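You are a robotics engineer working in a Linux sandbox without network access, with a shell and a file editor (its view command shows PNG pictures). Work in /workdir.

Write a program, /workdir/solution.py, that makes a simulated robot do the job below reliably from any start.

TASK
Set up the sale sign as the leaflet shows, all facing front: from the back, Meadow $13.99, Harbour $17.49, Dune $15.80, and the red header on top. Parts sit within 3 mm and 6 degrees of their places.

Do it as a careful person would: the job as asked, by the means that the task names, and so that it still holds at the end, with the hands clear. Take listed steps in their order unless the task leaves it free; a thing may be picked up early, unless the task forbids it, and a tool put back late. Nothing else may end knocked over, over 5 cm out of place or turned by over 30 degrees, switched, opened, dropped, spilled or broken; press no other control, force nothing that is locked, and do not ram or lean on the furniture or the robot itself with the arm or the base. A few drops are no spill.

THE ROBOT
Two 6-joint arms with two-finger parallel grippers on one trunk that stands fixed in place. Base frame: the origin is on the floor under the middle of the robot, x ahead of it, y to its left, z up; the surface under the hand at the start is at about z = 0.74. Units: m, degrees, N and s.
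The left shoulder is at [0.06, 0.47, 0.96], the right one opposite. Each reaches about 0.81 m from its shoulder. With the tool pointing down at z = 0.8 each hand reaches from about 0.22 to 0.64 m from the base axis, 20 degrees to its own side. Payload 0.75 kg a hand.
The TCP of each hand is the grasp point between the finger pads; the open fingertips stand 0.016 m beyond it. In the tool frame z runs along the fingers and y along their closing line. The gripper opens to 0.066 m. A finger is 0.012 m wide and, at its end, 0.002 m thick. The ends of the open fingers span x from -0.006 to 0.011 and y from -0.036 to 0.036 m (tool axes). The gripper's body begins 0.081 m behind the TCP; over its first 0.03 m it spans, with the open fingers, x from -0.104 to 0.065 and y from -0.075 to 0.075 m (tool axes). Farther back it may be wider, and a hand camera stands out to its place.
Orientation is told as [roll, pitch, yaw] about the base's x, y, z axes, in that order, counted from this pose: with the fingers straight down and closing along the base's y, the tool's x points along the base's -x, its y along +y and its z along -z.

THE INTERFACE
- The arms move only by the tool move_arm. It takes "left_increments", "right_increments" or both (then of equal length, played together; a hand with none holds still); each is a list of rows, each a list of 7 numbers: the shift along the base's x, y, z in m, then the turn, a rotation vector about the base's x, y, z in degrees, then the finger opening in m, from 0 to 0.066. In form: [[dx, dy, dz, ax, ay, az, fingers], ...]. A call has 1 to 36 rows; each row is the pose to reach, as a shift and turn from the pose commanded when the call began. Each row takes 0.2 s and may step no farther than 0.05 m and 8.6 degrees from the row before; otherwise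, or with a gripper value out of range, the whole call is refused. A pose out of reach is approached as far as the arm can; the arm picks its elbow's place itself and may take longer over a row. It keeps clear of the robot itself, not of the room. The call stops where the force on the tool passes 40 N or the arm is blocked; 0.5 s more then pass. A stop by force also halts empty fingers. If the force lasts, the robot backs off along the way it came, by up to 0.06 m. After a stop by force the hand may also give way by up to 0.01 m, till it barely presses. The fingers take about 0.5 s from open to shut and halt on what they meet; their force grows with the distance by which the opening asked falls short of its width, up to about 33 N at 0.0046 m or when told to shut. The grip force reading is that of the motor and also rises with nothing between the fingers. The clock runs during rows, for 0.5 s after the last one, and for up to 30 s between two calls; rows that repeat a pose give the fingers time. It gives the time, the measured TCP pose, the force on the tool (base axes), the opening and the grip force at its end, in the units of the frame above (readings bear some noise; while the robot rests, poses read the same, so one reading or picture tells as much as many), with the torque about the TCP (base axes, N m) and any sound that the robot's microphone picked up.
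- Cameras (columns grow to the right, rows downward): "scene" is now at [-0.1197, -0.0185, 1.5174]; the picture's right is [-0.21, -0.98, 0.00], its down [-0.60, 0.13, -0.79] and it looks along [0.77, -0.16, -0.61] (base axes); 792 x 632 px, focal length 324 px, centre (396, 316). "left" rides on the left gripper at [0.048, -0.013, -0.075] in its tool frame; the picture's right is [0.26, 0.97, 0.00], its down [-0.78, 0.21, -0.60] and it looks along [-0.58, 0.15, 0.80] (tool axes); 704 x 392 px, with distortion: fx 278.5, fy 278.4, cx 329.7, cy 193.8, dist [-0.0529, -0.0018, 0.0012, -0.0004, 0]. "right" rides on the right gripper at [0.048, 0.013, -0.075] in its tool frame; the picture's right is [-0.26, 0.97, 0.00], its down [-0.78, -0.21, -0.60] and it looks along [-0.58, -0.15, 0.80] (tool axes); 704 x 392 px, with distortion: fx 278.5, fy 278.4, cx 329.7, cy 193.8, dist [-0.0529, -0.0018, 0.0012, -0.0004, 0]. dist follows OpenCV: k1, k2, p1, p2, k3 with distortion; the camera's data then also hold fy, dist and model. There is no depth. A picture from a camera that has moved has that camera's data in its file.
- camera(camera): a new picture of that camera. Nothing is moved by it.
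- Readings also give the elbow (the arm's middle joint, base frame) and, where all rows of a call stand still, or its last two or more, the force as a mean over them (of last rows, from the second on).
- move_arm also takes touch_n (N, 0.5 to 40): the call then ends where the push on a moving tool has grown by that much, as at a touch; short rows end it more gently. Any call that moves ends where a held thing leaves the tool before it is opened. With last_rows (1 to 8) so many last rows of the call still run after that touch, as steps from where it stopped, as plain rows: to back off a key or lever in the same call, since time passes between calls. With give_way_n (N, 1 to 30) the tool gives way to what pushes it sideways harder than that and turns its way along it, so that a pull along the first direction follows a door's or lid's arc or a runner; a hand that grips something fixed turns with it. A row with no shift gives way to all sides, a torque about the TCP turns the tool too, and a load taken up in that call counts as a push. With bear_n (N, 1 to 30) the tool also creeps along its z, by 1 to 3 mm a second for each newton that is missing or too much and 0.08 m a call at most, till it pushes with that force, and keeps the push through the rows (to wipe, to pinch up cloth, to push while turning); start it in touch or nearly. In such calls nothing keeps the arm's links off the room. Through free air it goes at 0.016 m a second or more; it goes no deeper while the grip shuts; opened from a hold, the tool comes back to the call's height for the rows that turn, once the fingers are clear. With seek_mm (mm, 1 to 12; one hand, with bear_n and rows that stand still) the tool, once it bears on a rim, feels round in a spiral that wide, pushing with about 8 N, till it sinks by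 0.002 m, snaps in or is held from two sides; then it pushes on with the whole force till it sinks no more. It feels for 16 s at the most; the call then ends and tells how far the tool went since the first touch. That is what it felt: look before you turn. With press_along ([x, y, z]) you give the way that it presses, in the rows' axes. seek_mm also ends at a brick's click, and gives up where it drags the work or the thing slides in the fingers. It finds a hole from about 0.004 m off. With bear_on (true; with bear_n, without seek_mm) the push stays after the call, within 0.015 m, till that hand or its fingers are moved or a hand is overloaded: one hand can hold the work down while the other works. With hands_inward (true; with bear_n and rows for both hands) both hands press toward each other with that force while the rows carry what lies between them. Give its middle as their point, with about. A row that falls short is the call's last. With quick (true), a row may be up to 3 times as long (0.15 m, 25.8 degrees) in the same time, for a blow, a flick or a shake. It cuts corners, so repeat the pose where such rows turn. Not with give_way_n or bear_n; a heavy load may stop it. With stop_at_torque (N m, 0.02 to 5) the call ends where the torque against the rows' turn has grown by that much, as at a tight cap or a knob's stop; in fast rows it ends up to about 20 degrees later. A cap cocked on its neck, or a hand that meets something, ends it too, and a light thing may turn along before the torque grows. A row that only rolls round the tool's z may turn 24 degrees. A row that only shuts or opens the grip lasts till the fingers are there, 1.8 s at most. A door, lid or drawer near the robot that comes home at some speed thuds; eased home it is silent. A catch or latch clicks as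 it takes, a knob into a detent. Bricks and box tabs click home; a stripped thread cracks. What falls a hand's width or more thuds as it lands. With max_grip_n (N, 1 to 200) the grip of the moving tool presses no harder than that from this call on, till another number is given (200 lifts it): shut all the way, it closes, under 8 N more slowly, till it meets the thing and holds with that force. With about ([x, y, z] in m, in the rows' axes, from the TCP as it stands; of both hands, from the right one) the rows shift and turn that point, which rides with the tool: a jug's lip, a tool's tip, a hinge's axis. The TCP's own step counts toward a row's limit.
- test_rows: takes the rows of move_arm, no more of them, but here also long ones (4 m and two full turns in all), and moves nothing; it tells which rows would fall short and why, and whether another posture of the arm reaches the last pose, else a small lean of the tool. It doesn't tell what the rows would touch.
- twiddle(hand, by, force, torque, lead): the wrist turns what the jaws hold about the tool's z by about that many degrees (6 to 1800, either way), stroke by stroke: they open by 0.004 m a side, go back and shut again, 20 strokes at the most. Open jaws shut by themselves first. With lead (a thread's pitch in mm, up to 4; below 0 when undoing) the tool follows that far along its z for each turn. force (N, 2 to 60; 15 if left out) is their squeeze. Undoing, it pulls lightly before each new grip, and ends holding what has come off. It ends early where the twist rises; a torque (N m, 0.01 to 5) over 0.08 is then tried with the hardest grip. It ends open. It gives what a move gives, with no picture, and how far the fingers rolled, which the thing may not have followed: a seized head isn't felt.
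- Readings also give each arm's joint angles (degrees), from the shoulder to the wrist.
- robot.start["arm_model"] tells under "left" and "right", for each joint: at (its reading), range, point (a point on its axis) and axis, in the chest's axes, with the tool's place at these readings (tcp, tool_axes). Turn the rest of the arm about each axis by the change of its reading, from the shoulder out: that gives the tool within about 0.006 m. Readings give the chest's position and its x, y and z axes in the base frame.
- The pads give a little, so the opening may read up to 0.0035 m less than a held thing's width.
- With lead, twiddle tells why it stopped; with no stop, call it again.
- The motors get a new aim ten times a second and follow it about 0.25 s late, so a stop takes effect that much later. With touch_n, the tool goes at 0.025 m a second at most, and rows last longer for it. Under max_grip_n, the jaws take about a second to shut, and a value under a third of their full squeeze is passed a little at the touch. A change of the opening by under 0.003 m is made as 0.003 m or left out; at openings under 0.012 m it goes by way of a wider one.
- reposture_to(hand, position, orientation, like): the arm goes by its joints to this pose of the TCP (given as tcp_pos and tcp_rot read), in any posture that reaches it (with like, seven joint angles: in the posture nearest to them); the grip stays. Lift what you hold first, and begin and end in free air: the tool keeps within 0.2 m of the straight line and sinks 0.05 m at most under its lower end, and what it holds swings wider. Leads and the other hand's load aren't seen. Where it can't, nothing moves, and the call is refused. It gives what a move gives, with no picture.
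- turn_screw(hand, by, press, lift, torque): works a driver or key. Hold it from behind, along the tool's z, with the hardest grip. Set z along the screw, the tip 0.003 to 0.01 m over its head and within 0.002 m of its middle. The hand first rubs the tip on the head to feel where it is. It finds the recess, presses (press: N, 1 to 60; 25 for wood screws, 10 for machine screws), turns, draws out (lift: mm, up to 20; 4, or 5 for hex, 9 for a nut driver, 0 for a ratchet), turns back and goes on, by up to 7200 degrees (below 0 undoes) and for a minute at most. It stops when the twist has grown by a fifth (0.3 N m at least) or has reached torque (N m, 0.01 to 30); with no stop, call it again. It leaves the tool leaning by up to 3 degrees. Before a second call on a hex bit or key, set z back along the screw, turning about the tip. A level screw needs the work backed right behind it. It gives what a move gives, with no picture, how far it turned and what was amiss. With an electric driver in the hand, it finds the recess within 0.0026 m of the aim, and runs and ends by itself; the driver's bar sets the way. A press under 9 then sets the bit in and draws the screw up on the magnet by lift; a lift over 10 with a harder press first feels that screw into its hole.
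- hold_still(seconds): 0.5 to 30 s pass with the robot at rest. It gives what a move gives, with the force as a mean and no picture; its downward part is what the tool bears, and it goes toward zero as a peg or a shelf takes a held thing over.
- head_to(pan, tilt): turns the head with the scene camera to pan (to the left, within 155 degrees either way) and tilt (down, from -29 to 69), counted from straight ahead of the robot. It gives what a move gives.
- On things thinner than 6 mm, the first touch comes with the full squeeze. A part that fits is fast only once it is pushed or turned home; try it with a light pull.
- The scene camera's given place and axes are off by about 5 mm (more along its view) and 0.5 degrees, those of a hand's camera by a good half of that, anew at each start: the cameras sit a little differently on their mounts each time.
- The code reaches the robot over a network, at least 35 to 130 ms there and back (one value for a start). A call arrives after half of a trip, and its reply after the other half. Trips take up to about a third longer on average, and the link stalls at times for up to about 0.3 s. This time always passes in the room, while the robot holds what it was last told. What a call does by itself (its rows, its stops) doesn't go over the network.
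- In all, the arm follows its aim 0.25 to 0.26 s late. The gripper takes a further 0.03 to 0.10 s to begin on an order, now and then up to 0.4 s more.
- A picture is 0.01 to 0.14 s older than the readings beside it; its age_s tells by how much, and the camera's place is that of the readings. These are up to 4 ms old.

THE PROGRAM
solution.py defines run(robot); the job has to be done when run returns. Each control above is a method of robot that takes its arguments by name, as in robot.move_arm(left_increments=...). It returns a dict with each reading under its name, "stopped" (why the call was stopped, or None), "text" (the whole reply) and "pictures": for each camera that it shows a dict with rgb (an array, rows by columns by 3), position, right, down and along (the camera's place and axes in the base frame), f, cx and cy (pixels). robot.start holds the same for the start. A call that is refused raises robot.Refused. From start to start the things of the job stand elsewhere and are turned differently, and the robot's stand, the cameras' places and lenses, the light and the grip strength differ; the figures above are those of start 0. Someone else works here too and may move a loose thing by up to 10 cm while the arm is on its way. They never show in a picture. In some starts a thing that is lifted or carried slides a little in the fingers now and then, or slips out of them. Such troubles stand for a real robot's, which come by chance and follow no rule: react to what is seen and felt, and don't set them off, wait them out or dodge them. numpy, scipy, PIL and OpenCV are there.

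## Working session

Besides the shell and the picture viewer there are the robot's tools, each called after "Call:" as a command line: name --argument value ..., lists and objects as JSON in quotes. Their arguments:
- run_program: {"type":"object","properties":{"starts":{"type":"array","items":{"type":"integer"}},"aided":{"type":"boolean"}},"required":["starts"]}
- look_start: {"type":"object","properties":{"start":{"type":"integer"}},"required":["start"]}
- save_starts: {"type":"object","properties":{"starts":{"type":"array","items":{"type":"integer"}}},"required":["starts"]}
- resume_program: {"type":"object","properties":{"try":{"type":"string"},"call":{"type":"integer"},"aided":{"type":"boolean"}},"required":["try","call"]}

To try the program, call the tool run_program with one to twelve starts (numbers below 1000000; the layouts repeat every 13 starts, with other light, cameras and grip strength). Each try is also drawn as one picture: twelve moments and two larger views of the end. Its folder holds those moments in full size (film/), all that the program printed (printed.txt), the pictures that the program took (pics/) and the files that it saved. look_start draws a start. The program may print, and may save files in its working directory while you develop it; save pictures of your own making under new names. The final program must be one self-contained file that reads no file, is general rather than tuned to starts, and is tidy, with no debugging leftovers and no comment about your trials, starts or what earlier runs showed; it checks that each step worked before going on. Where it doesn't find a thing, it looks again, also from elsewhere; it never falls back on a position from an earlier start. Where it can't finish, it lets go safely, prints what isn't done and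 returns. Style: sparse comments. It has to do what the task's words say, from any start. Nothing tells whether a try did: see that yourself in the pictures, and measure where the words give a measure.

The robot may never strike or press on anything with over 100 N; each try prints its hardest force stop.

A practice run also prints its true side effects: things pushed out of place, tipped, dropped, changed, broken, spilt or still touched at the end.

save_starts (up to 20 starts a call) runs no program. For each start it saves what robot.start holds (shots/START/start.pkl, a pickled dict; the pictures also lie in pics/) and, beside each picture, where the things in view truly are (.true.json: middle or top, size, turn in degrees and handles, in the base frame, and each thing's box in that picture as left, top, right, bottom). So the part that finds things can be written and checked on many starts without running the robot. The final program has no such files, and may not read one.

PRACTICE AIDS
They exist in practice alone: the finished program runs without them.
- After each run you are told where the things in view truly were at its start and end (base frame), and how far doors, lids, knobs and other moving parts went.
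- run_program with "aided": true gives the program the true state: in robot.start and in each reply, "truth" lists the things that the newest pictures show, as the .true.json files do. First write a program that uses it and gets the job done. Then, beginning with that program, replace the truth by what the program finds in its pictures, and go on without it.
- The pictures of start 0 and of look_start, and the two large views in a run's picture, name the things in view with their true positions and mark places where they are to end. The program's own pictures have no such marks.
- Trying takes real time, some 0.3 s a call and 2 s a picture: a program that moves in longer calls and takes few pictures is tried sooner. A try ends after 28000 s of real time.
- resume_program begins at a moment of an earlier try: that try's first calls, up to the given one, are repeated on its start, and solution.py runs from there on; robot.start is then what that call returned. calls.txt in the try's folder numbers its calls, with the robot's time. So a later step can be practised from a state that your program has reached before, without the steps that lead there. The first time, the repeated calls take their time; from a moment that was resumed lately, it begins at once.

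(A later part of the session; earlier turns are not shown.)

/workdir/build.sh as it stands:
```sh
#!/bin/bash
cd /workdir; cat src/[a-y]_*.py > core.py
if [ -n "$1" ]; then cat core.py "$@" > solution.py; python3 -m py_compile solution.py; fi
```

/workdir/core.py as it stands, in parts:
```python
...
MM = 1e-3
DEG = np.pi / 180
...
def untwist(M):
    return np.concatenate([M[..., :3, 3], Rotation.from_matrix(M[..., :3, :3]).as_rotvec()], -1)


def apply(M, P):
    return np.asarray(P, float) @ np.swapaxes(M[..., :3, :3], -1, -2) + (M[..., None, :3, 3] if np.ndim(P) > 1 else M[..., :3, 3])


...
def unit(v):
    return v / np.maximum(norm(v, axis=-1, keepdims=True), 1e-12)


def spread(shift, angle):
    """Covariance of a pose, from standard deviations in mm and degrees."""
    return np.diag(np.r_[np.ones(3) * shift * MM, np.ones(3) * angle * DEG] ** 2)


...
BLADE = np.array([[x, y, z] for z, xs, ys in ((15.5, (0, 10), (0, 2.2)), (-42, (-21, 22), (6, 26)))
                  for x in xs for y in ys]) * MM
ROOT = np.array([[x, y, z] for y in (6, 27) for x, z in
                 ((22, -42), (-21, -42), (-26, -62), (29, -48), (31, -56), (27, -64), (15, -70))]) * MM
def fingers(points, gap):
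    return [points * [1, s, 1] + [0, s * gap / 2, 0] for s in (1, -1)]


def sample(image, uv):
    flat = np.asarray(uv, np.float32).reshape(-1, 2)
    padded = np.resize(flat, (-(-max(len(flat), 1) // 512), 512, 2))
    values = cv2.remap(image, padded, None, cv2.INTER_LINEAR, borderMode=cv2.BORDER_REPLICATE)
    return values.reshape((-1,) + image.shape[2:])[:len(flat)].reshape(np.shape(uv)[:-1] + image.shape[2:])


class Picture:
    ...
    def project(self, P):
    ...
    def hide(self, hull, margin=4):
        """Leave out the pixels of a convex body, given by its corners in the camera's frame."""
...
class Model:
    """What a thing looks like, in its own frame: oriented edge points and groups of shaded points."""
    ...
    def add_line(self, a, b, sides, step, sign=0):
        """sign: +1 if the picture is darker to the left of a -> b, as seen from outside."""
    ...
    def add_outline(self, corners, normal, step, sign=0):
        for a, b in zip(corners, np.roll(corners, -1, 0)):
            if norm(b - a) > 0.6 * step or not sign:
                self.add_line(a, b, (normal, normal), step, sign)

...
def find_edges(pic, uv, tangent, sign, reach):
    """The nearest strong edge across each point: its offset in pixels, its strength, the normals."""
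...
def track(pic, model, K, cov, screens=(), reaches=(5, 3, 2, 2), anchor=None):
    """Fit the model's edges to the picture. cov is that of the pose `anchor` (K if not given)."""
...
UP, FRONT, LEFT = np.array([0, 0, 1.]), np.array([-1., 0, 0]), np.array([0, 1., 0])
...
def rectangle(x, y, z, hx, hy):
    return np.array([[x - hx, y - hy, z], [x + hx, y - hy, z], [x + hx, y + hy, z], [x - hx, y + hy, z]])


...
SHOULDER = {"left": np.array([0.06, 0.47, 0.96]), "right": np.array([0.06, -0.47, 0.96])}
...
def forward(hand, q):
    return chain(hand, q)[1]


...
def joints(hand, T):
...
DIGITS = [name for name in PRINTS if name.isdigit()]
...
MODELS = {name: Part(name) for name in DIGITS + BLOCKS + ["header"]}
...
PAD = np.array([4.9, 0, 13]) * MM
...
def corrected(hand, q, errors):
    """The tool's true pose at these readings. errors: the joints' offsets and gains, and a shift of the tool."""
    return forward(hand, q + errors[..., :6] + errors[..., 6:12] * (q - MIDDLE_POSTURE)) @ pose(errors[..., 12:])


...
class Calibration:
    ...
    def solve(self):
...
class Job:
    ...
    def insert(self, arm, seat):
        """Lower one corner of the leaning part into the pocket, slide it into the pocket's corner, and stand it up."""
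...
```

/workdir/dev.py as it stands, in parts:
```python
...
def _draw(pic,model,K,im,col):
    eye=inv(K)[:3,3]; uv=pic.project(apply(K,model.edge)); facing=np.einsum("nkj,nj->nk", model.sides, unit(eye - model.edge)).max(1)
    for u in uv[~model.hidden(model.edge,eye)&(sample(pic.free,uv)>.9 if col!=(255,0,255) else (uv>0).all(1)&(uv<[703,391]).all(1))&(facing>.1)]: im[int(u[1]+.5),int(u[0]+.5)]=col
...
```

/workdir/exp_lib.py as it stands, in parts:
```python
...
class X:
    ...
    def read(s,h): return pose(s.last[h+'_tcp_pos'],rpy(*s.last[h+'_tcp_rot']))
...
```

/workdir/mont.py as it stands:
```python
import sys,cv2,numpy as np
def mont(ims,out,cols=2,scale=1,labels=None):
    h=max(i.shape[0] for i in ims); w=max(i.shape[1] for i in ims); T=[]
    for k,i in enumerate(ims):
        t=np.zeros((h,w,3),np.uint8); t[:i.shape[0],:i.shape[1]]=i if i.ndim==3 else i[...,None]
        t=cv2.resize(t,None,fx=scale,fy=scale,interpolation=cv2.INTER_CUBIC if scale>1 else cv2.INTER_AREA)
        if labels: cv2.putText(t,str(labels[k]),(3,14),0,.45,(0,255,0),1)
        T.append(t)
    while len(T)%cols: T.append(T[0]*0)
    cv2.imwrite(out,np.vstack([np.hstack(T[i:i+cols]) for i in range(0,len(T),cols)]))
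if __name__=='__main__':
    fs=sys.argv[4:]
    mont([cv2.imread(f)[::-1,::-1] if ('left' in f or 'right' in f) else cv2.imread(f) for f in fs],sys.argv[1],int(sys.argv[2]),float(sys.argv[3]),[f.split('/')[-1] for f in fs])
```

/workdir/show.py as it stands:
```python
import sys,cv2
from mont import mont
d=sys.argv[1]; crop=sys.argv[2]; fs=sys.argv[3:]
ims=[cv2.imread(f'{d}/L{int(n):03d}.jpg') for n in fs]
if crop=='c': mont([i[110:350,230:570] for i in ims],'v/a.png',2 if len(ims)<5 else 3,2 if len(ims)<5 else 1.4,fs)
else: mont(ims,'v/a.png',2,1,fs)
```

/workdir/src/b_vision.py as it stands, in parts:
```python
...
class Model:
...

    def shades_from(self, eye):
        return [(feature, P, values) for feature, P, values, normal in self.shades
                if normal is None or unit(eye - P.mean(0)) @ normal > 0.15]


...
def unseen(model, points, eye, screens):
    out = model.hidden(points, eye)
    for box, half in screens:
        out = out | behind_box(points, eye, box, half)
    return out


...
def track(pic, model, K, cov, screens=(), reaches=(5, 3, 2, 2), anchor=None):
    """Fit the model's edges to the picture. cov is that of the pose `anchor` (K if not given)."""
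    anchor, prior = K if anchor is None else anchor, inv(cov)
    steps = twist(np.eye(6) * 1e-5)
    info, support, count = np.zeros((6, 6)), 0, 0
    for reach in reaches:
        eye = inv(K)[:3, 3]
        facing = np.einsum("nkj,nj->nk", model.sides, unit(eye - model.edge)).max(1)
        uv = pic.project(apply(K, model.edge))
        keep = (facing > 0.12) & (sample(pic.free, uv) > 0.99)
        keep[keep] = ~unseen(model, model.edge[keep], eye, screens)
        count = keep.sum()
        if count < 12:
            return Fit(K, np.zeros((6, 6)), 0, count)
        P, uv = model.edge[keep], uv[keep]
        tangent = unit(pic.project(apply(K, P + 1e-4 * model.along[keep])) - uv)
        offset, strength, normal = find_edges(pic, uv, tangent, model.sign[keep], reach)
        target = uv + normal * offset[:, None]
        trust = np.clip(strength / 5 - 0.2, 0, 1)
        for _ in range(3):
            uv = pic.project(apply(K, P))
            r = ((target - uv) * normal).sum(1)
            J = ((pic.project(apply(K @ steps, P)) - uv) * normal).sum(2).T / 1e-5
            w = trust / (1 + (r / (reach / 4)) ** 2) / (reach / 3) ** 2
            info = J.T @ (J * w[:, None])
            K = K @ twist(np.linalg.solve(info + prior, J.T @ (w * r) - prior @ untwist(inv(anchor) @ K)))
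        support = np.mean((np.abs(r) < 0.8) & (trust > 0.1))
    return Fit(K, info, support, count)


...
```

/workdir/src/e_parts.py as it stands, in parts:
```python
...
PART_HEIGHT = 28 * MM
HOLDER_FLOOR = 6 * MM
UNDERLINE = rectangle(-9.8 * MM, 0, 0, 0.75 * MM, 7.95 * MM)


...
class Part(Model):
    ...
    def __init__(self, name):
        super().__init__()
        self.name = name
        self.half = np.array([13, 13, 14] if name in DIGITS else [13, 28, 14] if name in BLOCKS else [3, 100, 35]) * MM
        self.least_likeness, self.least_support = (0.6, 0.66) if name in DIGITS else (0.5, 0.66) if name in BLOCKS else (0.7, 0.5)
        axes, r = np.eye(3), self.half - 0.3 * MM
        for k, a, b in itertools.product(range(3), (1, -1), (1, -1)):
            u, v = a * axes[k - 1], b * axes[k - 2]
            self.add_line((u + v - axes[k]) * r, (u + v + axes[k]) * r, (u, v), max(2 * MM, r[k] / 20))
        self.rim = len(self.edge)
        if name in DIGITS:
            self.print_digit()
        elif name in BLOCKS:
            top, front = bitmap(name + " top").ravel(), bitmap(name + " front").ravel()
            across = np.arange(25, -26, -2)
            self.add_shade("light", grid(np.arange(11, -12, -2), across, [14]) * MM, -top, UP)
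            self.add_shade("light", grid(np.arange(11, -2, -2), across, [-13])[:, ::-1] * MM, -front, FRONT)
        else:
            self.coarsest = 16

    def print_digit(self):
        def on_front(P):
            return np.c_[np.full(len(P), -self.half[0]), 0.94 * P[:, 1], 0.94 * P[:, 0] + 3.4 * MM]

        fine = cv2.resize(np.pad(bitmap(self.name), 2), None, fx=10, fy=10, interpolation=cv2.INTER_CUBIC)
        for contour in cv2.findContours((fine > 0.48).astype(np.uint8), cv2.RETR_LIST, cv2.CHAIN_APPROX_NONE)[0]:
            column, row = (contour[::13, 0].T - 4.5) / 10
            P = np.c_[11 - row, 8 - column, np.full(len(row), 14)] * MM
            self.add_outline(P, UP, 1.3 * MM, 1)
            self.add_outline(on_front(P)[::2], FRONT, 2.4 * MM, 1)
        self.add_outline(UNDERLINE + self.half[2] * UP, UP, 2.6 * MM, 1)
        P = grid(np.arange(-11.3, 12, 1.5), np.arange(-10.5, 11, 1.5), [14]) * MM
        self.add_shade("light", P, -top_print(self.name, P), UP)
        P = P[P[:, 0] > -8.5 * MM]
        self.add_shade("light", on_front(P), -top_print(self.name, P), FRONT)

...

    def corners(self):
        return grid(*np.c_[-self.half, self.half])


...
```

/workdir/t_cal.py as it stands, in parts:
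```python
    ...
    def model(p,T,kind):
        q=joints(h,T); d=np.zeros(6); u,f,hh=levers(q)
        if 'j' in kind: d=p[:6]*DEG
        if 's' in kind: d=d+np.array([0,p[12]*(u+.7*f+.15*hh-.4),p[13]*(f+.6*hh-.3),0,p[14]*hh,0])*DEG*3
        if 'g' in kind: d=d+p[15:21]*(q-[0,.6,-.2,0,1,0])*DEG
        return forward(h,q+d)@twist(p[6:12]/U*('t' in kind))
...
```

View /workdir/v/a.png

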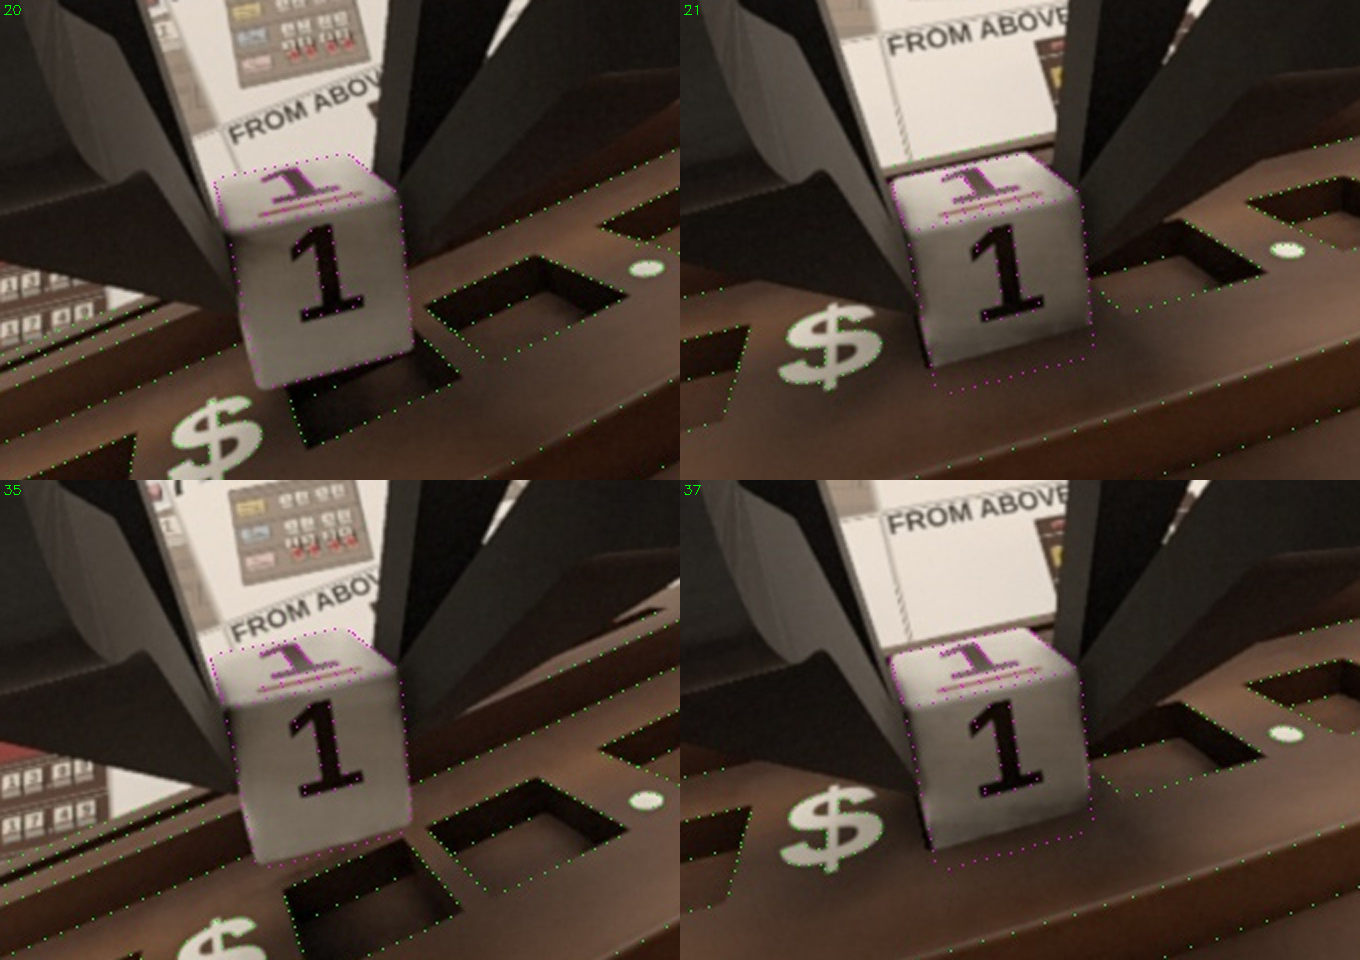

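```bash
cd /workdir && cat > off.py <<'EOF'
from core import *
import pickle,json,glob,time
from mont import mont
np.set_printoptions(precision=2,suppress=True,linewidth=200); U=np.r_[[1e3]*3,[1/DEG]*3]
def load(run,n,_c={}):
    if run not in _c: _c[run]=pickle.load(open(f'runs/{run}/dev.pkl','rb'))
    r=_c[run]['pics'][n]; f='runs/%s/pics/%03d_%s'%(run,r['call'],r['hand']); d=json.load(open(f+'.json')); d['rgb']=cv2.imread(f+'.png')[...,::-1]
    pic=Picture(d); pic.r=r; pic.cam=corrected(r['hand'],r['q'],r['errors'])@r['mount']; pic.raw=d['rgb']
    for hull in fingers(BLADE,r['gap'])+fingers(ROOT,r['gap']): pic.hide(apply(inv(r['mount']),hull))
    return pic
def count(run): return len(pickle.load(open(f'runs/{run}/dev.pkl','rb'))['pics'])
def face(pic,K,half,which,res=.125,pad=2):
    hx,hy,hz=half/MM
    if which=='top': a,b=np.meshgrid(np.arange(hy+pad,-hy-pad-.01,-res),np.arange(hx+pad,-hx-pad-.01,-res)); P=np.dstack([b,a,a*0+hz])
    else: a,b=np.meshgrid(np.arange(hy+pad,-hy-pad-.01,-res),np.arange(hz+pad,-hz-pad-.01,-res)); P=np.dstack([a*0-hx,a,b])
    return sample(pic.rgb,pic.project(apply(K,P.reshape(-1,3)*MM))).reshape(P.shape)
def only(m,keep):
    o=Model(); o.edge,o.along,o.sides,o.sign=m.edge[keep],m.along[keep],m.sides[keep],m.sign[keep]; return o
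EOF
cat > t_fit.py <<'EOF'
from off import *
run='010_start0'; last=None
for n in range(count(run)):
    pic=load(run,n); h=pic.r['held']
    if not h or h[0] not in DIGITS or not pic.r['stand'] is not None: continue
    key=(h[0],round(np.arctan2(h[1][0,2],-h[1][2,2])/DEG/4),pic.r['hand'])
    if key==last: continue
    last=key; m=MODELS[h[0]]; K=inv(pic.r['mount'])@h[1]; idx=np.arange(len(m.edge))
    f=track(pic,only(m,idx<m.rim),K,spread(3,2)); txt='%d %s box %.2f d%s'%(n,key,f.support,(untwist(inv(K)@f.K)*U)[:3]); K=f.K
    for nm,keep,ax in(('front',(idx>=m.rim)&(m.sides[:,0,0]<-.5),(1,2)),('top',(idx>=m.rim)&(m.sides[:,0,2]>.5)&(m.edge[:,0]>-8.5*MM),(1,0)),('line',(idx>=m.rim)&(m.sides[:,0,2]>.5)&(m.edge[:,0]<-8.5*MM),(1,0))):
        P=m.edge[keep]; uv=pic.project(apply(K,P)); t=unit(pic.project(apply(K,P+1e-4*m.along[keep]))-uv); o,st,nr=find_edges(pic,uv,t,m.sign[keep],3); c=P.mean(0)
        J=[]
        for a in ax: J.append(((pic.project(apply(K,P+np.eye(3)[a]*MM))-uv)*nr).sum(1))
        for a in ax: J.append(((pic.project(apply(K,P+np.eye(3)[a]*(P-c)*.01))-uv)*nr).sum(1))
        J.append(np.ones(len(P))); J=np.array(J).T; w=(st>4)*sample(pic.free,uv); x=np.linalg.solve((J.T*w)@J+1e-4*np.eye(5),(J.T*w)@o); txt+=' | %s %s'%(nm,x.round(1))
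    print(txt)
EOF
python3 t_fit.py; grep -v "    mv" runs/010_start0/printed.txt | cut -c1-150 | awk '/===== 3/,/===== dune/' | head -20;  grep -v "    mv" runs/010_start0/printed.txt | cut -c1-150 | awk '/===== dune/,0' | head -24
```

```text
===== 3 in the back row c436
  -- take c436
L121 c440 l [4 3]
L122 c445 l H3 0.95/0.86 G[-1.4  0.   2.1] y-0.2 r-0.0 t11.6 gap25.0 [4]
  -- set_down c445
L123 c447 l S0.79/791 H3 0.94/0.88 G[-1.3 -0.   1.8] y-0.8 r-0.4 t11.4 gap25.0 [9 2]
L124 c452 l S0.84/1069 [9 2 1 3]
  -- take c452
L125 c456 r S0.88/1186 [9 2 9 3]
L126 c462 r H3 0.94/0.77 G[-2.   0.2  1.4] y-0.6 r-0.4 t29.0 gap25.0 [2 9]
  -- insert c462
L127 c464 r S0.89/446 H3 0.93/0.80 G[-2.2  0.3  1.6] y-0.3 r0.0 t29.2 gap25.0 [] off[  0.8  -0.7  33.7   9.9 -10.4  -0. ]
L128 c466 r S0.85/452 H3 0.93/0.81 G[-2.2  0.3  1.6] y-0.4 r-0.1 t29.2 gap25.0 [] off[-0.1  0.1 15.3 10.1 -9.6  0.3]
L129 c471 r S0.82/429 H3 0.92/0.87 G[-0.8 -0.2  0.9] y-0.6 r-0.6 t29.4 gap25.0 [] off[-1.5 -0.3  4.1  0.9 -0.4  0.4]
L130 c475 r S0.90/445 H3 0.93/0.80 G[-2.2  0.3  1.6] y-0.3 r-0.1 t29.1 gap25.0 [] off[  2.1   0.8  32.1   9.4 -10.2  -0.5]
L131 c477 r S0.87/446 H3 0.93/0.79 G[-2.3  0.3  1.6] y-0.3 r-0.1 t29.2 gap25.0 [] off[ 0.8  2.2 17.7 10.3 -9.9 -0.1]
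L132 c482 r S0.82/427 H3 0.92/0.87 G[-0.8 -0.2  0.9] y-0.6 r-0.7 t29.3 gap25.0 [] off[-1.5 -0.3  3.8  0.9 -0.4  0.4]
L133 c486 r S0.89/444 H3 0.94/0.84 G[-2.3  0.3  1.6] y-0.1 r0.0 t29.1 gap25.0 [] off[  1.9  -0.6  32.1   9.  -10.4  -0.9]
L134 c488 r S0.85/447 H3 0.93/0.80 G[-2.3  0.3  1.7] y-0.3 r-0.0 t29.1 gap25.0 [] off[-0.   0.2 16.  10.3 -9.8  0.3]
L135 c493 r S0.81/437 H3 0.92/0.85 G[-0.7 -0.2  0.8] y-0.4 r-0.8 t29.3 gap25.0 [] off[-1.6 -0.2  3.2  1.  -0.3  0.2]
===== dune in the front row c522
  -- take c522
L144 c524 r [0 dun]
L145 c531 r Hdun 0.39/0.70 G[-1.3 -1.7  0.7] y90.0 r0.1 t17.5 gap25.0 [0]
  -- insert c531
L146 c533 r S0.95/376 Hdun 0.72/0.90 G[ 0.1 -0.4 -1.2] y89.9 r0.3 t18.6 gap25.0 [] off[-1.5  1.3 35.3  4.  -9.9  0.5]
L147 c535 r S0.83/331 Hdun 0.58/0.79 G[ 0.2 -0.3 -1.4] y90.1 r-0.2 t19.1 gap25.0 [] off[ 0.7  2.6 17.3  4.5 -9.3 -0.4]
L148 c540 r Hdun 0.70/0.90 G[ 0.3  0.  -1.7] y90.2 r1.0 t19.7 gap25.0 [] off[-1.5 -1.6  2.  -0.3 -1.6 -0.3]
L149 c544 r S0.93/369 Hdun 0.67/0.89 G[ 0.2 -0.1 -1.7] y90.5 r1.4 t19.5 gap25.0 [] off[  1.    1.7  32.4   4.9 -10.4  -0.4]
L150 c546 r S0.78/316 Hdun 0.55/0.86 G[ 0.1 -0.2 -1.6] y90.6 r1.4 t19.5 gap25.0 [] off[-2.3 -0.6 14.5  4.6 -9.8 -0. ]
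L151 c551 r Hdun 0.68/0.93 G[ 0.3  0.1 -1.7] y90.3 r0.9 t19.7 gap25.0 [] off[-1.  -1.8  2.1 -0.   0.2 -0.1]
L152 c555 r S0.93/366 Hdun 0.66/0.93 G[ 0.2 -0.2 -1.6] y90.6 r1.3 t19.6 gap25.0 [] off[  1.2   1.9  32.1   5.1 -10.4  -0.2]
L153 c557 r S0.81/324 Hdun 0.55/0.84 G[ 0.2 -0.2 -1.7] y90.5 r1.5 t19.5 gap25.0 [] off[ -1.6   1.5  14.9   4.8 -10.   -0. ]
L154 c562 r Hdun 0.70/0.88 G[ 0.3  0.2 -1.8] y90.3 r0.7 t19.9 gap25.0 [] off[-0.8 -1.5  0.3 -0.2  0.4  0.1]
  -- set_down c564
L155 c566 r S0.93/254 Hdun 0.75/0.90 G[ 0.1 -0.  -1.7] y90.8 r1.2 t19.7 gap25.0 [9 7]
L156 c571 r S0.98/450 [9 9 dun 1 7]
  -- take c571
L157 c573 r S0.99/505 [9 9 dun 1 7]
L158 c580 r S0.94/272 Hdun 0.79/0.91 G[-0.2 -0.3  0.8] y90.6 r0.9 t18.6 gap25.0 [9 7]
  -- insert c580
L159 c582 r S0.96/378 Hdun 0.70/0.91 G[ 0.2  0.3 -0.1] y90.9 r1.1 t19.6 gap25.0 [] off[ -1.4  -0.5  33.7   3.9 -10.1  -0.4]
L160 c584 r S0.85/334 Hdun 0.56/0.86 G[ 0.2  0.2 -0.1] y90.8 r1.1 t19.6 gap25.0 [] off[  0.6   0.6  16.3   4.8 -10.    0.1]
L161 c589 r Hdun 0.61/0.90 G[0.2 0.3 0. ] y90.5 r1.0 t19.7 gap25.0 [] off[-1.  -1.5  1.   0.1 -0.5  0. ]Traceback (most recent call last):
  File "/workdir/t_fit.py", line 4, in <module>
    pic=load(run,n); h=pic.r['held']
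  File "/workdir/off.py", line 7, in load
    r=_c[run]['pics'][n]; f='runs/%s/pics/%03d_%s'%(run,r['call'],r['hand']); d=json.load(open(f+'.json')); d['rgb']=cv2.imread(f+'.png')[...,::-1]
                                                                                          ~~~~^^^^^^^^^^^
FileNotFoundError: [Errno 2] No such file or directory: 'runs/010_start0/pics/011_right.json'
```

```bash
cd /workdir && ls runs/010_start0/pics | grep png | head -14 | tr '\n' ' '; head -14 runs/010_start0/calls.txt | cut -c1-60; python3 show.py runs/010_start0 f 145 147 148 219
```

```text
000_left.png 000_right.png 000_scene.png 004_left.png 005_left.png 008_right.png 009_right.png 010_scene.png 012_right.png 015_right.png 017_right.png 023_left.png 025_left.png 028_left.png 1 4.2 s move_arm
2 5.0 s reposture_to
3 5.2 s camera
4 5.3 s camera
5 8.5 s move_arm
6 9.3 s reposture_to
7 9.4 s camera
8 9.6 s camera
9 9.7 s camera
10 14.4 s move_arm
11 14.6 s camera
12 17.4 s move_arm
13 17.5 s camera
14 20.2 s move_arm
```

View /workdir/v/a.png

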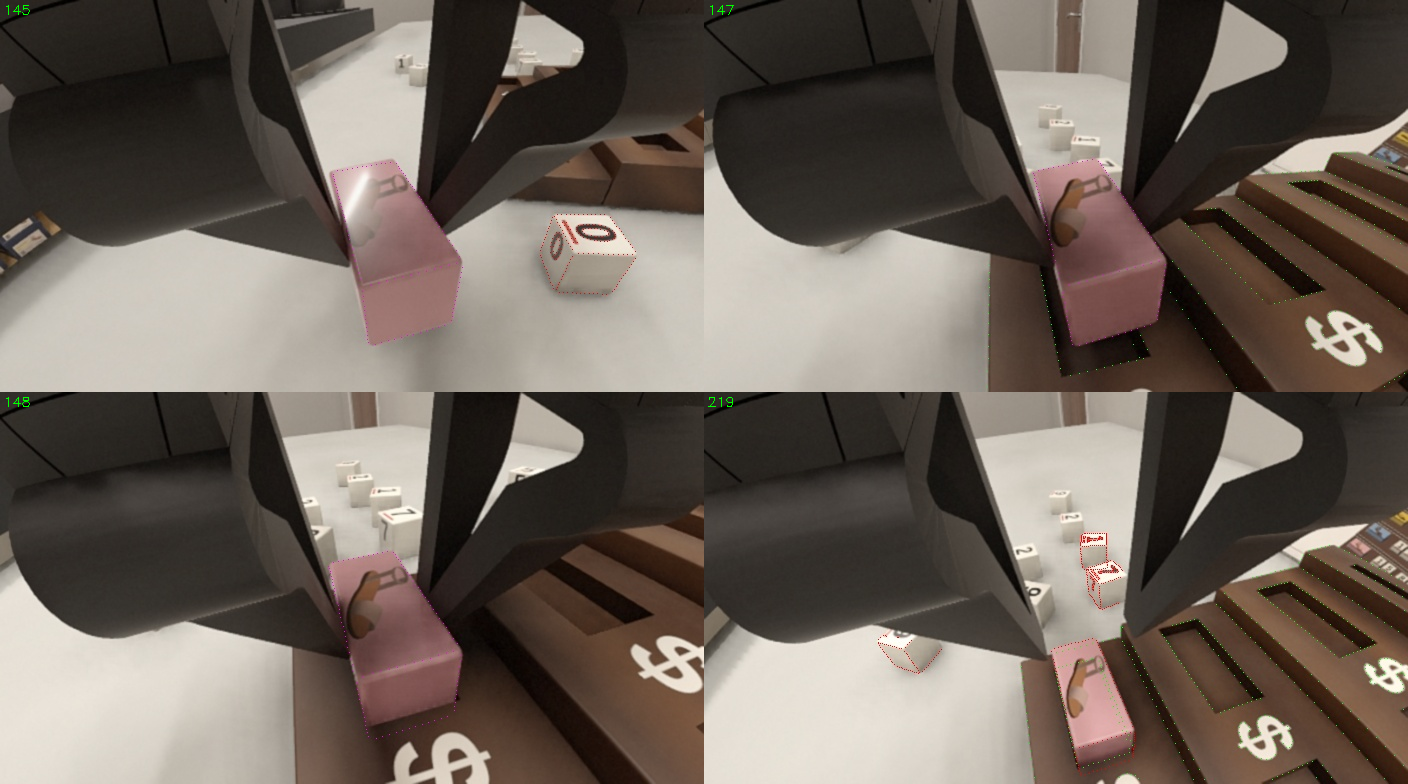

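```bash
cd /workdir && python3 - <<'EOF'
s=open('off.py').read()
s=s.replace("""    if run not in _c: _c[run]=pickle.load(open(f'runs/{run}/dev.pkl','rb'))
    r=_c[run]['pics'][n]; f='runs/%s/pics/%03d_%s'%(run,r['call'],r['hand']); d=""","""    if run not in _c:
        _c[run]=pickle.load(open(f'runs/{run}/dev.pkl','rb')); _c[run]['files']=sorted((f[:-4] for f in glob.glob(f'runs/{run}/pics/*.png') if 'scene' not in f),key=lambda f:int(f.split('/')[-1].split('_')[0]))[-len(_c[run]['pics']):]
    r=_c[run]['pics'][n]; f=_c[run]['files'][n]; assert r['hand'] in f; d=""")
open('off.py','w').write(s)
EOF
python3 t_fit.py
```

```text
18 ('1', -9, 'right') box 0.90 d[ 0.06  0.16 -0.03] | front [-0.1 -0.2 18.6  7.3 -0.4] | top [-0.2 -0.1  6.3 -3.3  0.1] | line [-0.   0.3 -0.   0.6  0.1]
122 ('3', -3, 'left') box 0.85 d[-0.11  0.01 -0.04] | front [ 0.2  0.6  5.9  4.1 -0.2] | top [ 0.2  0.4  4.2 -2.3  0.1] | line [-0.1  0.6  0.   1.1 -0.1]
126 ('3', -7, 'right') box 0.98 d[-0.25  0.22  0.28] | front [-0.3 -0.5  3.5  0.   0.1] | top [-0.1 -0.6  3.7  1.2  0.2] | line [-0.  -0.8 -0.   0.2  0.1]
221 ('0', 0, 'right') box 0.85 d[-0.11  0.17  0.13] | front [-0.3  0.6 -4.6  5.5  0.1] | top [-0.6  0.1 -0.4  0.6  0.2] | line [-0.   0.1 -0.   1.1 -0.2]
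```

```bash
cd /workdir && cat > t_face.py <<'EOF'
from off import *
import sys
run=sys.argv[1]; ims=[]
for n in map(int,sys.argv[2:]):
    pic=load(run,n); h=pic.r['held']; m=MODELS[h[0]]; K=inv(pic.r['mount'])@h[1]; idx=np.arange(len(m.edge))
    K=track(pic,only(m,idx<m.rim),K,spread(3,2)).K; col=[]
    for which,k,ax in(('top',(idx>=m.rim)&(m.sides[:,0,2]>.5),0),('front',(idx>=m.rim)&(m.sides[:,0,0]<-.5),2)):
        im=face(pic,K,m.half,which,.1)[...,::-1].astype('u1').copy()
        for p in m.edge[k]: cv2.circle(im,(int((m.half[1]-p[1])*1e4+20),int((m.half[ax]-p[ax])*1e4+20)),1,(0,255,0),-1)
        cv2.rectangle(im,(20,20),(im.shape[1]-21,im.shape[0]-21),(255,0,255)); col.append(im)
    ims.append(np.vstack(col))
mont(ims,'v/a.png',len(ims))
EOF
python3 t_face.py 010_start0 19 22 127 222
```

```text
(no output)
```

View /workdir/v/a.png

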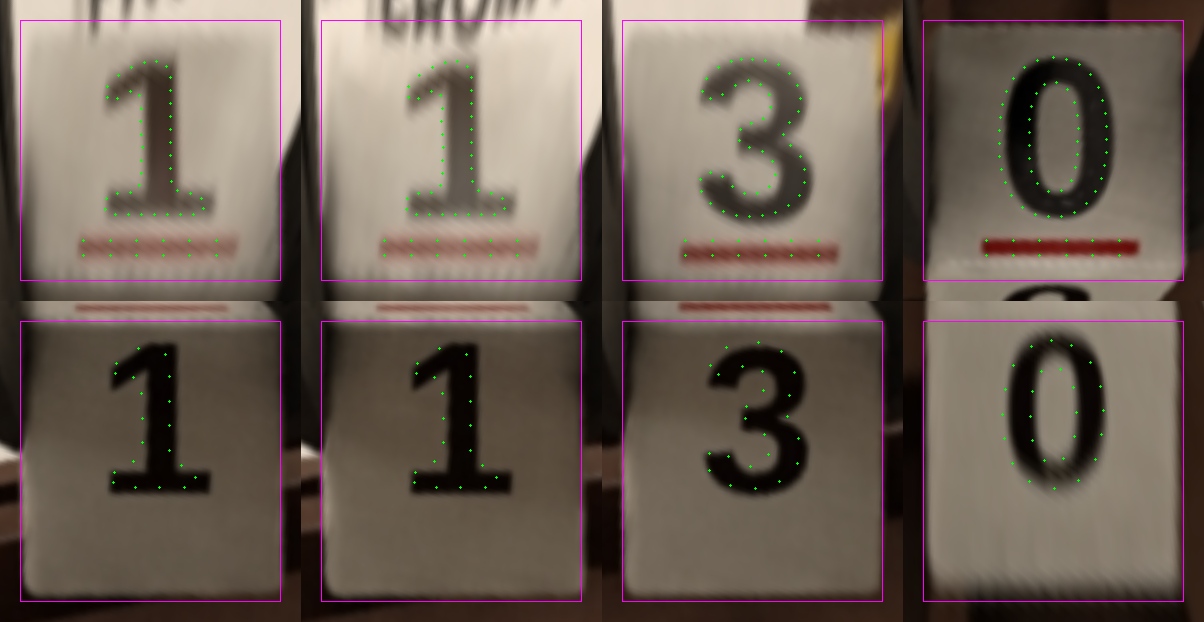

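```bash
cd /workdir && find / -iname "*.ttf" -o -iname "*.otf" 2>/dev/null | grep -v proc | head; python3 - <<'EOF'
p='/workdir/src/b_vision.py'; s=open(p).read()
s=s.replace('''    def shades_from(self, eye):
        return [(feature, P, values) for''','''    def edges_from(self, eye):
        """The edge points, and which of them face the eye."""
        return self.edge, np.einsum("nkj,nj->nk", self.sides, unit(eye - self.edge)).max(1) > 0.12

    def shades_from(self, eye):
        return [(feature, P, values) for''',1)
s=s.replace('''        facing = np.einsum("nkj,nj->nk", model.sides, unit(eye - model.edge)).max(1)
        uv = pic.project(apply(K, model.edge))
        keep = (facing > 0.12) & (sample(pic.free, uv) > 0.99)
        keep[keep] = ~unseen(model, model.edge[keep], eye, screens)
''','''        P, keep = model.edges_from(eye)
        uv = pic.project(apply(K, P))
        keep &= sample(pic.free, uv) > 0.99
        keep[keep] = ~unseen(model, P[keep], eye, screens)
''')
s=s.replace("P, uv = model.edge[keep], uv[keep]","P, uv = P[keep], uv[keep]")
open(p,'w').write(s)
p='/workdir/src/e_parts.py'; s=open(p).read()
s=s.replace("axes, r = np.eye(3), self.half - 0.3 * MM","axes, r = np.eye(3), self.half - BEVEL")
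s=s.replace("HOLDER_FLOOR = 6 * MM\n","HOLDER_FLOOR = 6 * MM\nBEVEL = 1.1 * MM\n")
a=s.index("    def shades_from(self, eye):"); b=s.index("    def corners")
s=s[:a]+'''    def rounded_edges(self, eye):
        """The way from each rounded edge's axis to where it is seen, and how squarely its two faces meet the eye."""
        ray, sides = unit(eye - self.edge[:self.rim]), self.sides[:self.rim]
        facing = np.sort(np.einsum("nkj,nj->nk", sides, ray), 1)
        ridge, out = unit(sides.sum(1)), unit(np.cross(self.along[:self.rim], ray))
        return np.where(facing[:, :1] < 0, out * np.sign((out * ridge).sum(1))[:, None], ridge), facing

    def edges_from(self, eye):
        P, keep = super().edges_from(eye)
        out, facing = self.rounded_edges(eye)
        keep[:self.rim] = (facing[:, 0] * facing[:, 1] < 0) | (facing[:, 0] > 0.2)
        return np.r_[P[:self.rim] + BEVEL * out, P[self.rim:]], keep

    def shades_from(self, eye):
        groups = super().shades_from(eye)
        if self.name not in DIGITS:
            out, facing = self.rounded_edges(eye)
            outline = facing[:, 0] * facing[:, 1] < 0
            P, out = self.edge[:self.rim][outline], out[outline]
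            offsets = np.array([-4, -1.5, 1.5, 4]) * MM * (2 if self.name == "header" else 1)
            groups.insert(0, (self.name, np.concatenate([P + (d + BEVEL) * out for d in offsets]), np.repeat(1. * (offsets < 0), len(P))))
        return groups

'''+s[b:]
open(p,'w').write(s)
p='/workdir/dev.py'; s=open(p).read()
s=s.replace('''uv=pic.project(apply(K,model.edge)); facing=np.einsum("nkj,nj->nk", model.sides, unit(eye - model.edge)).max(1)''','''P,facing=model.edges_from(eye); uv=pic.project(apply(K,P))''')
open(p,'w').write(s)
s=open('off.py').read()
a=s.index('def only')
s=s[:a]+'''def only(m,keep):
    import copy
    o=copy.copy(m); o.edges_from=lambda eye:(lambda P,k:(P,k&keep))(*m.edges_from(eye)); return o
'''
open('off.py','w').write(s)
EOF
./build.sh; python3 t_fit.py; python3 t_face.py 010_start0 19 22 127 222
```

```text
18 ('1', -9, 'right') box 0.98 d[ 0.33 -0.16 -0.23] | front [-0.1 -0.2 12.4  7.8 -0.3] | top [-0.1  0.2  7.  -0.4  0. ] | line [ 0.   0.3 -0.   0.4  0.1]
122 ('3', -3, 'left') box 0.92 d[-0.06  0.01 -0.05] | front [ 0.2  0.6  6.   4.5 -0.1] | top [ 0.2  0.4  4.3 -2.1  0.2] | line [-0.4  0.5  0.   4.8 -0.1]
126 ('3', -7, 'right') box 1.00 d[ 0.   -0.    0.07] | front [-0.2 -0.6  4.   0.3  0.1] | top [-0.1 -0.5  4.4  2.4  0.2] | line [ 0.  -0.7 -0.   0.1  0.1]
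221 ('0', 0, 'right') box 0.92 d[-0.07  0.09  0.12] | front [-0.2  0.8 -5.   8.9  0.1] | top [-0.5  0.2 -0.4  0.   0.2] | line [ 0.   0.3 -0.   1.  -0.2]
```

View /workdir/v/a.png

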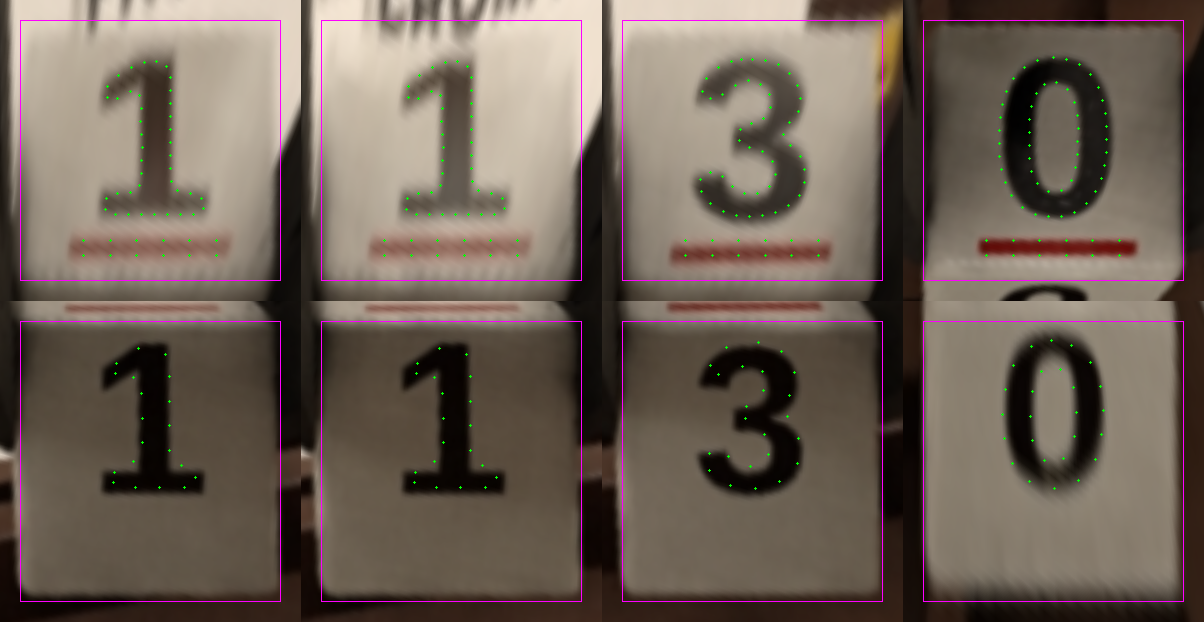

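```bash
cd /workdir && python3 - <<'EOF'
p='/workdir/src/e_parts.py'; s=open(p).read()
a=s.index("            column, row = (contour"); b=s.index("        self.add_outline(UNDERLINE")
s=s[:a]+'''            column, row = (contour[:, 0].T - 4.5) / 10
            P = np.c_[11 - row, 8 - column, np.full(len(row), 14)] * MM
            for a, b in zip(P[:-8:14], P[8::14]):
                self.add_line(a, b, (UP, UP), 1, 1)
                self.add_line(*on_front(np.array([a, b])), (FRONT, FRONT), 1, 1)
'''+s[b:]
open(p,'w').write(s)
EOF
./build.sh; python3 t_fit.py; cat > t_mv.py <<'EOF'
from off import *
import sys
M=[m for r in sys.argv[1:] for m in pickle.load(open(f'runs/{r}/dev.pkl','rb'))['moves']]
rows=[]
for h,q0,a0,path,aim,q,held in M:
    P=np.r_[[q0],path]; d=np.diff(P,axis=0); last=np.zeros(6)
    for j in range(6):
        s=0
        for x in d[::-1,j]:
            if s*x<0 and abs(x)>.03*DEG: break
            s+=x
        last[j]=s
    e=(apply(forward(h,q),PAD)-apply(forward(h,path[-1]),PAD))*1e3; out=unit((forward(h,q)[:3,3]-SHOULDER[h])*[1,1,0])
    rows.append((len(path),e@out,e@np.cross(UP,out),e[2],*(q-path[-1])/DEG,*last/DEG,*q/DEG))
R=np.array(rows)
for nm,k in(('n=1',R[:,0]==1),('2-4',(R[:,0]>1)&(R[:,0]<5)),('5-9',(R[:,0]>4)&(R[:,0]<10)),('long',R[:,0]>15)):
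    print(nm,k.sum(),'rad/tan/z mean',R[k,1:4].mean(0),'sd',R[k,1:4].std(0))
for j in range(6):
    t=''
    for lo,hi in((-99,-3),(-3,-.5),(-.5,-.12),(-.12,.12),(.12,.5),(.5,3),(3,99)):
        k=(R[:,10+j]>lo)&(R[:,10+j]<=hi); t+=' | %3d %5.2f %.2f'%(k.sum(),np.median(R[k,4+j]),1.48*np.median(np.abs(R[k,4+j]-np.median(R[k,4+j])))) if k.any() else ' | -'
    print(j,t)
EOF
python3 t_mv.py 010_start0
```

```text
18 ('1', -9, 'right') box 0.98 d[ 0.33 -0.16 -0.23] | front [-0.1 -0.3  6.3  2.5  0.2] | top [-0.1  0.1  5.4 -1.2  0.1] | line [ 0.   0.3 -0.   0.4  0.1]
122 ('3', -3, 'left') box 0.92 d[-0.06  0.01 -0.05] | front [ 0.2  0.6 -2.7  2.2  0. ] | top [ 0.1  0.4  3.2 -2.3  0.2] | line [-0.4  0.5  0.   4.8 -0.1]
126 ('3', -7, 'right') box 1.00 d[ 0.   -0.    0.07] | front [-0.2 -0.6 -3.6 -1.7  0.4] | top [-0.1 -0.5  2.4  2.5  0.2] | line [ 0.  -0.7 -0.   0.1  0.1]
221 ('0', 0, 'right') box 0.92 d[-0.07  0.09  0.12] | front [-0.2  0.8 -6.2  3.3  0.3] | top [-0.5  0.2 -0.6 -0.5  0.3] | line [ 0.   0.3 -0.   1.  -0.2]
n=1 143 rad/tan/z mean [-0.05 -0.05 -0.59] sd [1.07 0.77 1.58]
2-4 171 rad/tan/z mean [ 0.06 -0.1  -0.19] sd [1.07 0.73 1.83]
5-9 50 rad/tan/z mean [-0.14 -0.08 -1.79] sd [0.97 0.7  2.41]
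long 46 rad/tan/z mean [-0.1   0.03 -0.33] sd [0.91 0.98 1.17]
0  |  23 -0.06 0.13 |  43  0.04 0.06 |  42  0.03 0.09 | 238 -0.01 0.07 |  66 -0.02 0.08 |  38 -0.03 0.10 |  21  0.03 0.18
1  |  52  0.19 0.17 |  43  0.12 0.31 |  31  0.11 0.11 | 115  0.05 0.10 |  44  0.07 0.16 |  52 -0.01 0.20 | 134 -0.12 0.21
2  |  86  0.08 0.29 |  54  0.02 0.39 |  80 -0.04 0.32 |  99 -0.06 0.23 |  51  0.02 0.27 |  40 -0.10 0.21 |  61  0.02 0.33
3  |  39 -0.06 0.27 | 105 -0.04 0.36 |  51 -0.11 0.29 |  91 -0.06 0.31 |  43  0.10 0.34 |  92  0.01 0.33 |  50 -0.05 0.26
4  |  64 -0.07 0.27 |  76 -0.10 0.21 |  33 -0.09 0.31 |  97 -0.01 0.24 |  50  0.02 0.30 |  60 -0.00 0.25 |  91 -0.15 0.32
5  |  56  0.11 0.27 |  89 -0.04 0.31 |  58  0.06 0.31 |  72  0.02 0.32 |  42  0.11 0.40 |  96  0.03 0.41 |  55  0.06 0.39
```

```bash
cd /workdir && cat >> t_mv.py <<'EOF'
lag=np.array([(q-joints(h,aim))/DEG for h,q0,a0,path,aim,q,held in M])
i0=int(len(M)*.75)
for i in range(i0,i0+26): print(M[i][0][0],len(M[i][3]),'last',R[i,10:16].round(1),'lag',lag[i],'err',R[i,1:4].round(1))
EOF
python3 t_mv.py 010_start0 | tail -26
```

```text
r 13 last [ -1.1   7.9 -16.5  -5.1  18.5   9.5] lag [ 0.14  0.25  0.88  0.22 -0.2  -0.45] err [ 0.4 -0.1  1.7]
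r 2 last [ 0.  -1.9 -0.2 -0.6  2.   1. ] lag [ 0.04  2.98  0.51  0.26 -0.35 -0.7 ] err [ 2.3 -1.5  1.7]
r 4 last [ -0.   -7.   14.    4.8 -16.4  -7.8] lag [-0.14  3.19 -0.49 -0.81  0.49  0.82] err [ 0.8 -1.1 -1.6]
r 2 last [-0.4  2.  -0.9  1.8  0.9 -2.5] lag [ 0.1   0.36  1.13 -0.04 -0.28 -0.27] err [-1.2 -0.5 -1.3]
r 1 last [ 0.   0.3 -0.3  0.1 -0.   0.2] lag [-0.03  0.32  1.1  -0.21 -0.08 -0.34] err [ 0.5 -0.7  0.6]
r 1 last [0.  0.  0.  0.1 0.1 0.1] lag [-0.1   0.38  0.66 -0.07 -0.16 -0.35] err [ 1.  -0.4  0.5]
r 1 last [ 0.  -0.1  0.1 -0.1  0.1  0. ] lag [-0.17  1.59  0.1   0.05  0.04 -0.15] err [-1.7 -0.2 -1.8]
r 13 last [ -1.    8.3 -17.   -5.3  18.4  10.2] lag [ 0.23  0.35  0.63 -0.28 -0.09  0.34] err [ 0.6 -0.4  1.5]
r 2 last [ 0.  -1.9 -0.2 -0.6  2.   1. ] lag [ 0.15  3.3   0.63 -0.14 -0.1   0.09] err [-0.5 -1.1 -3. ]
r 5 last [  1.3   0.   16.6   4.3 -19.6  -8.6] lag [-0.12  3.11 -0.35 -0.44  0.3   0.54] err [ 1.1 -0.4 -0.9]
r 2 last [-0.4  2.  -0.8  1.6  0.9 -2.5] lag [ 0.2   0.6   0.61 -0.23 -0.13  0.26] err [ 0.4  0.3 -1. ]
r 1 last [-0.1  0.1  0.   0.1  0.  -0.2] lag [ 0.14  0.51  0.29 -0.22 -0.15 -0.01] err [ 0.4 -0.7 -0.1]
r 1 last [ 0.1 -0.1  0.1 -0.   0.   0.3] lag [-0.06  1.84 -0.11 -0.02  0.29 -0.22] err [-0.6  0.5 -0.4]
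r 1 last [ 0.  -0.1  0.2 -0.2 -0.4  0.1] lag [-0.16  2.7  -0.3  -0.1   0.81 -0.11] err [-0.6 -0.5 -0. ]
r 13 last [ -0.9   8.2 -17.   -5.4  18.3  10.3] lag [ 0.15  0.11  1.22  0.3  -0.74 -0.18] err [ 1.  -0.3  1.8]
r 2 last [ 0.  -1.9 -0.2 -0.6  2.   1.1] lag [ 0.17  3.38  0.33 -0.11  0.05 -0.06] err [ 0.3 -0.2 -2.2]
r 17 last [ 31.7   3.4  -0.  -23.9   0.   63.2] lag [-0.31  0.61 -0.24  0.27  0.63 -0.49] err [-0.2 -1.5 -1.4]
r 4 last [ 0.3  3.8 -0.1 -0.4 -3.3  0.5] lag [-0.21  0.19  0.47 -0.15  0.48  0.15] err [ 0.9 -1.2  2.7]
r 6 last [ 0.  -9.8  5.9  0.   3.8 -0. ] lag [-0.08  2.8  -0.01 -0.48 -0.18  0.6 ] err [-0.  -0.1 -0.7]
r 4 last [ -0.3   5.5 -12.7  -0.   14.1  -1.6] lag [ 0.01  0.33  1.    0.09 -0.29  0.06] err [-0.3 -0.8 -0.3]
r 3 last [ 0.2  4.8 -2.2 -0.4 -2.6  0.6] lag [-0.24  0.4   0.92  0.34  0.2  -0.56] err [-0.2 -0.6 -0.3]
r 3 last [ 0.1  4.2 -2.7 -0.2 -1.5  0.4] lag [-0.28  0.47  0.73  0.41  0.32 -0.62] err [ 0.2 -0.4  0.1]
r 4 last [ 0.  -3.9 -0.6  0.   4.4 -0. ] lag [-0.14  3.46  0.34 -0.25  0.1   0.22] err [ 0.1 -0.4 -3.3]
r 20 last [  0.7  -0.  -33.7  -6.   15.4   8.2] lag [-0.21  0.86  0.24  0.15  0.15 -0.45] err [ 1.  -0.5 -1.6]
r 2 last [ 0.   1.4  0.5  0.5 -1.8 -0.1] lag [-0.12  0.9  -0.58 -0.44  0.8   0.34] err [-0.   0.4 -2.5]
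r 1 last [-0.6 -1.4  4.   4.2 -4.9 -4.7] lag [ 0.24  3.46 -0.73 -0.18  0.64  0.05] err [-0.3  1.5 -4.8]
```

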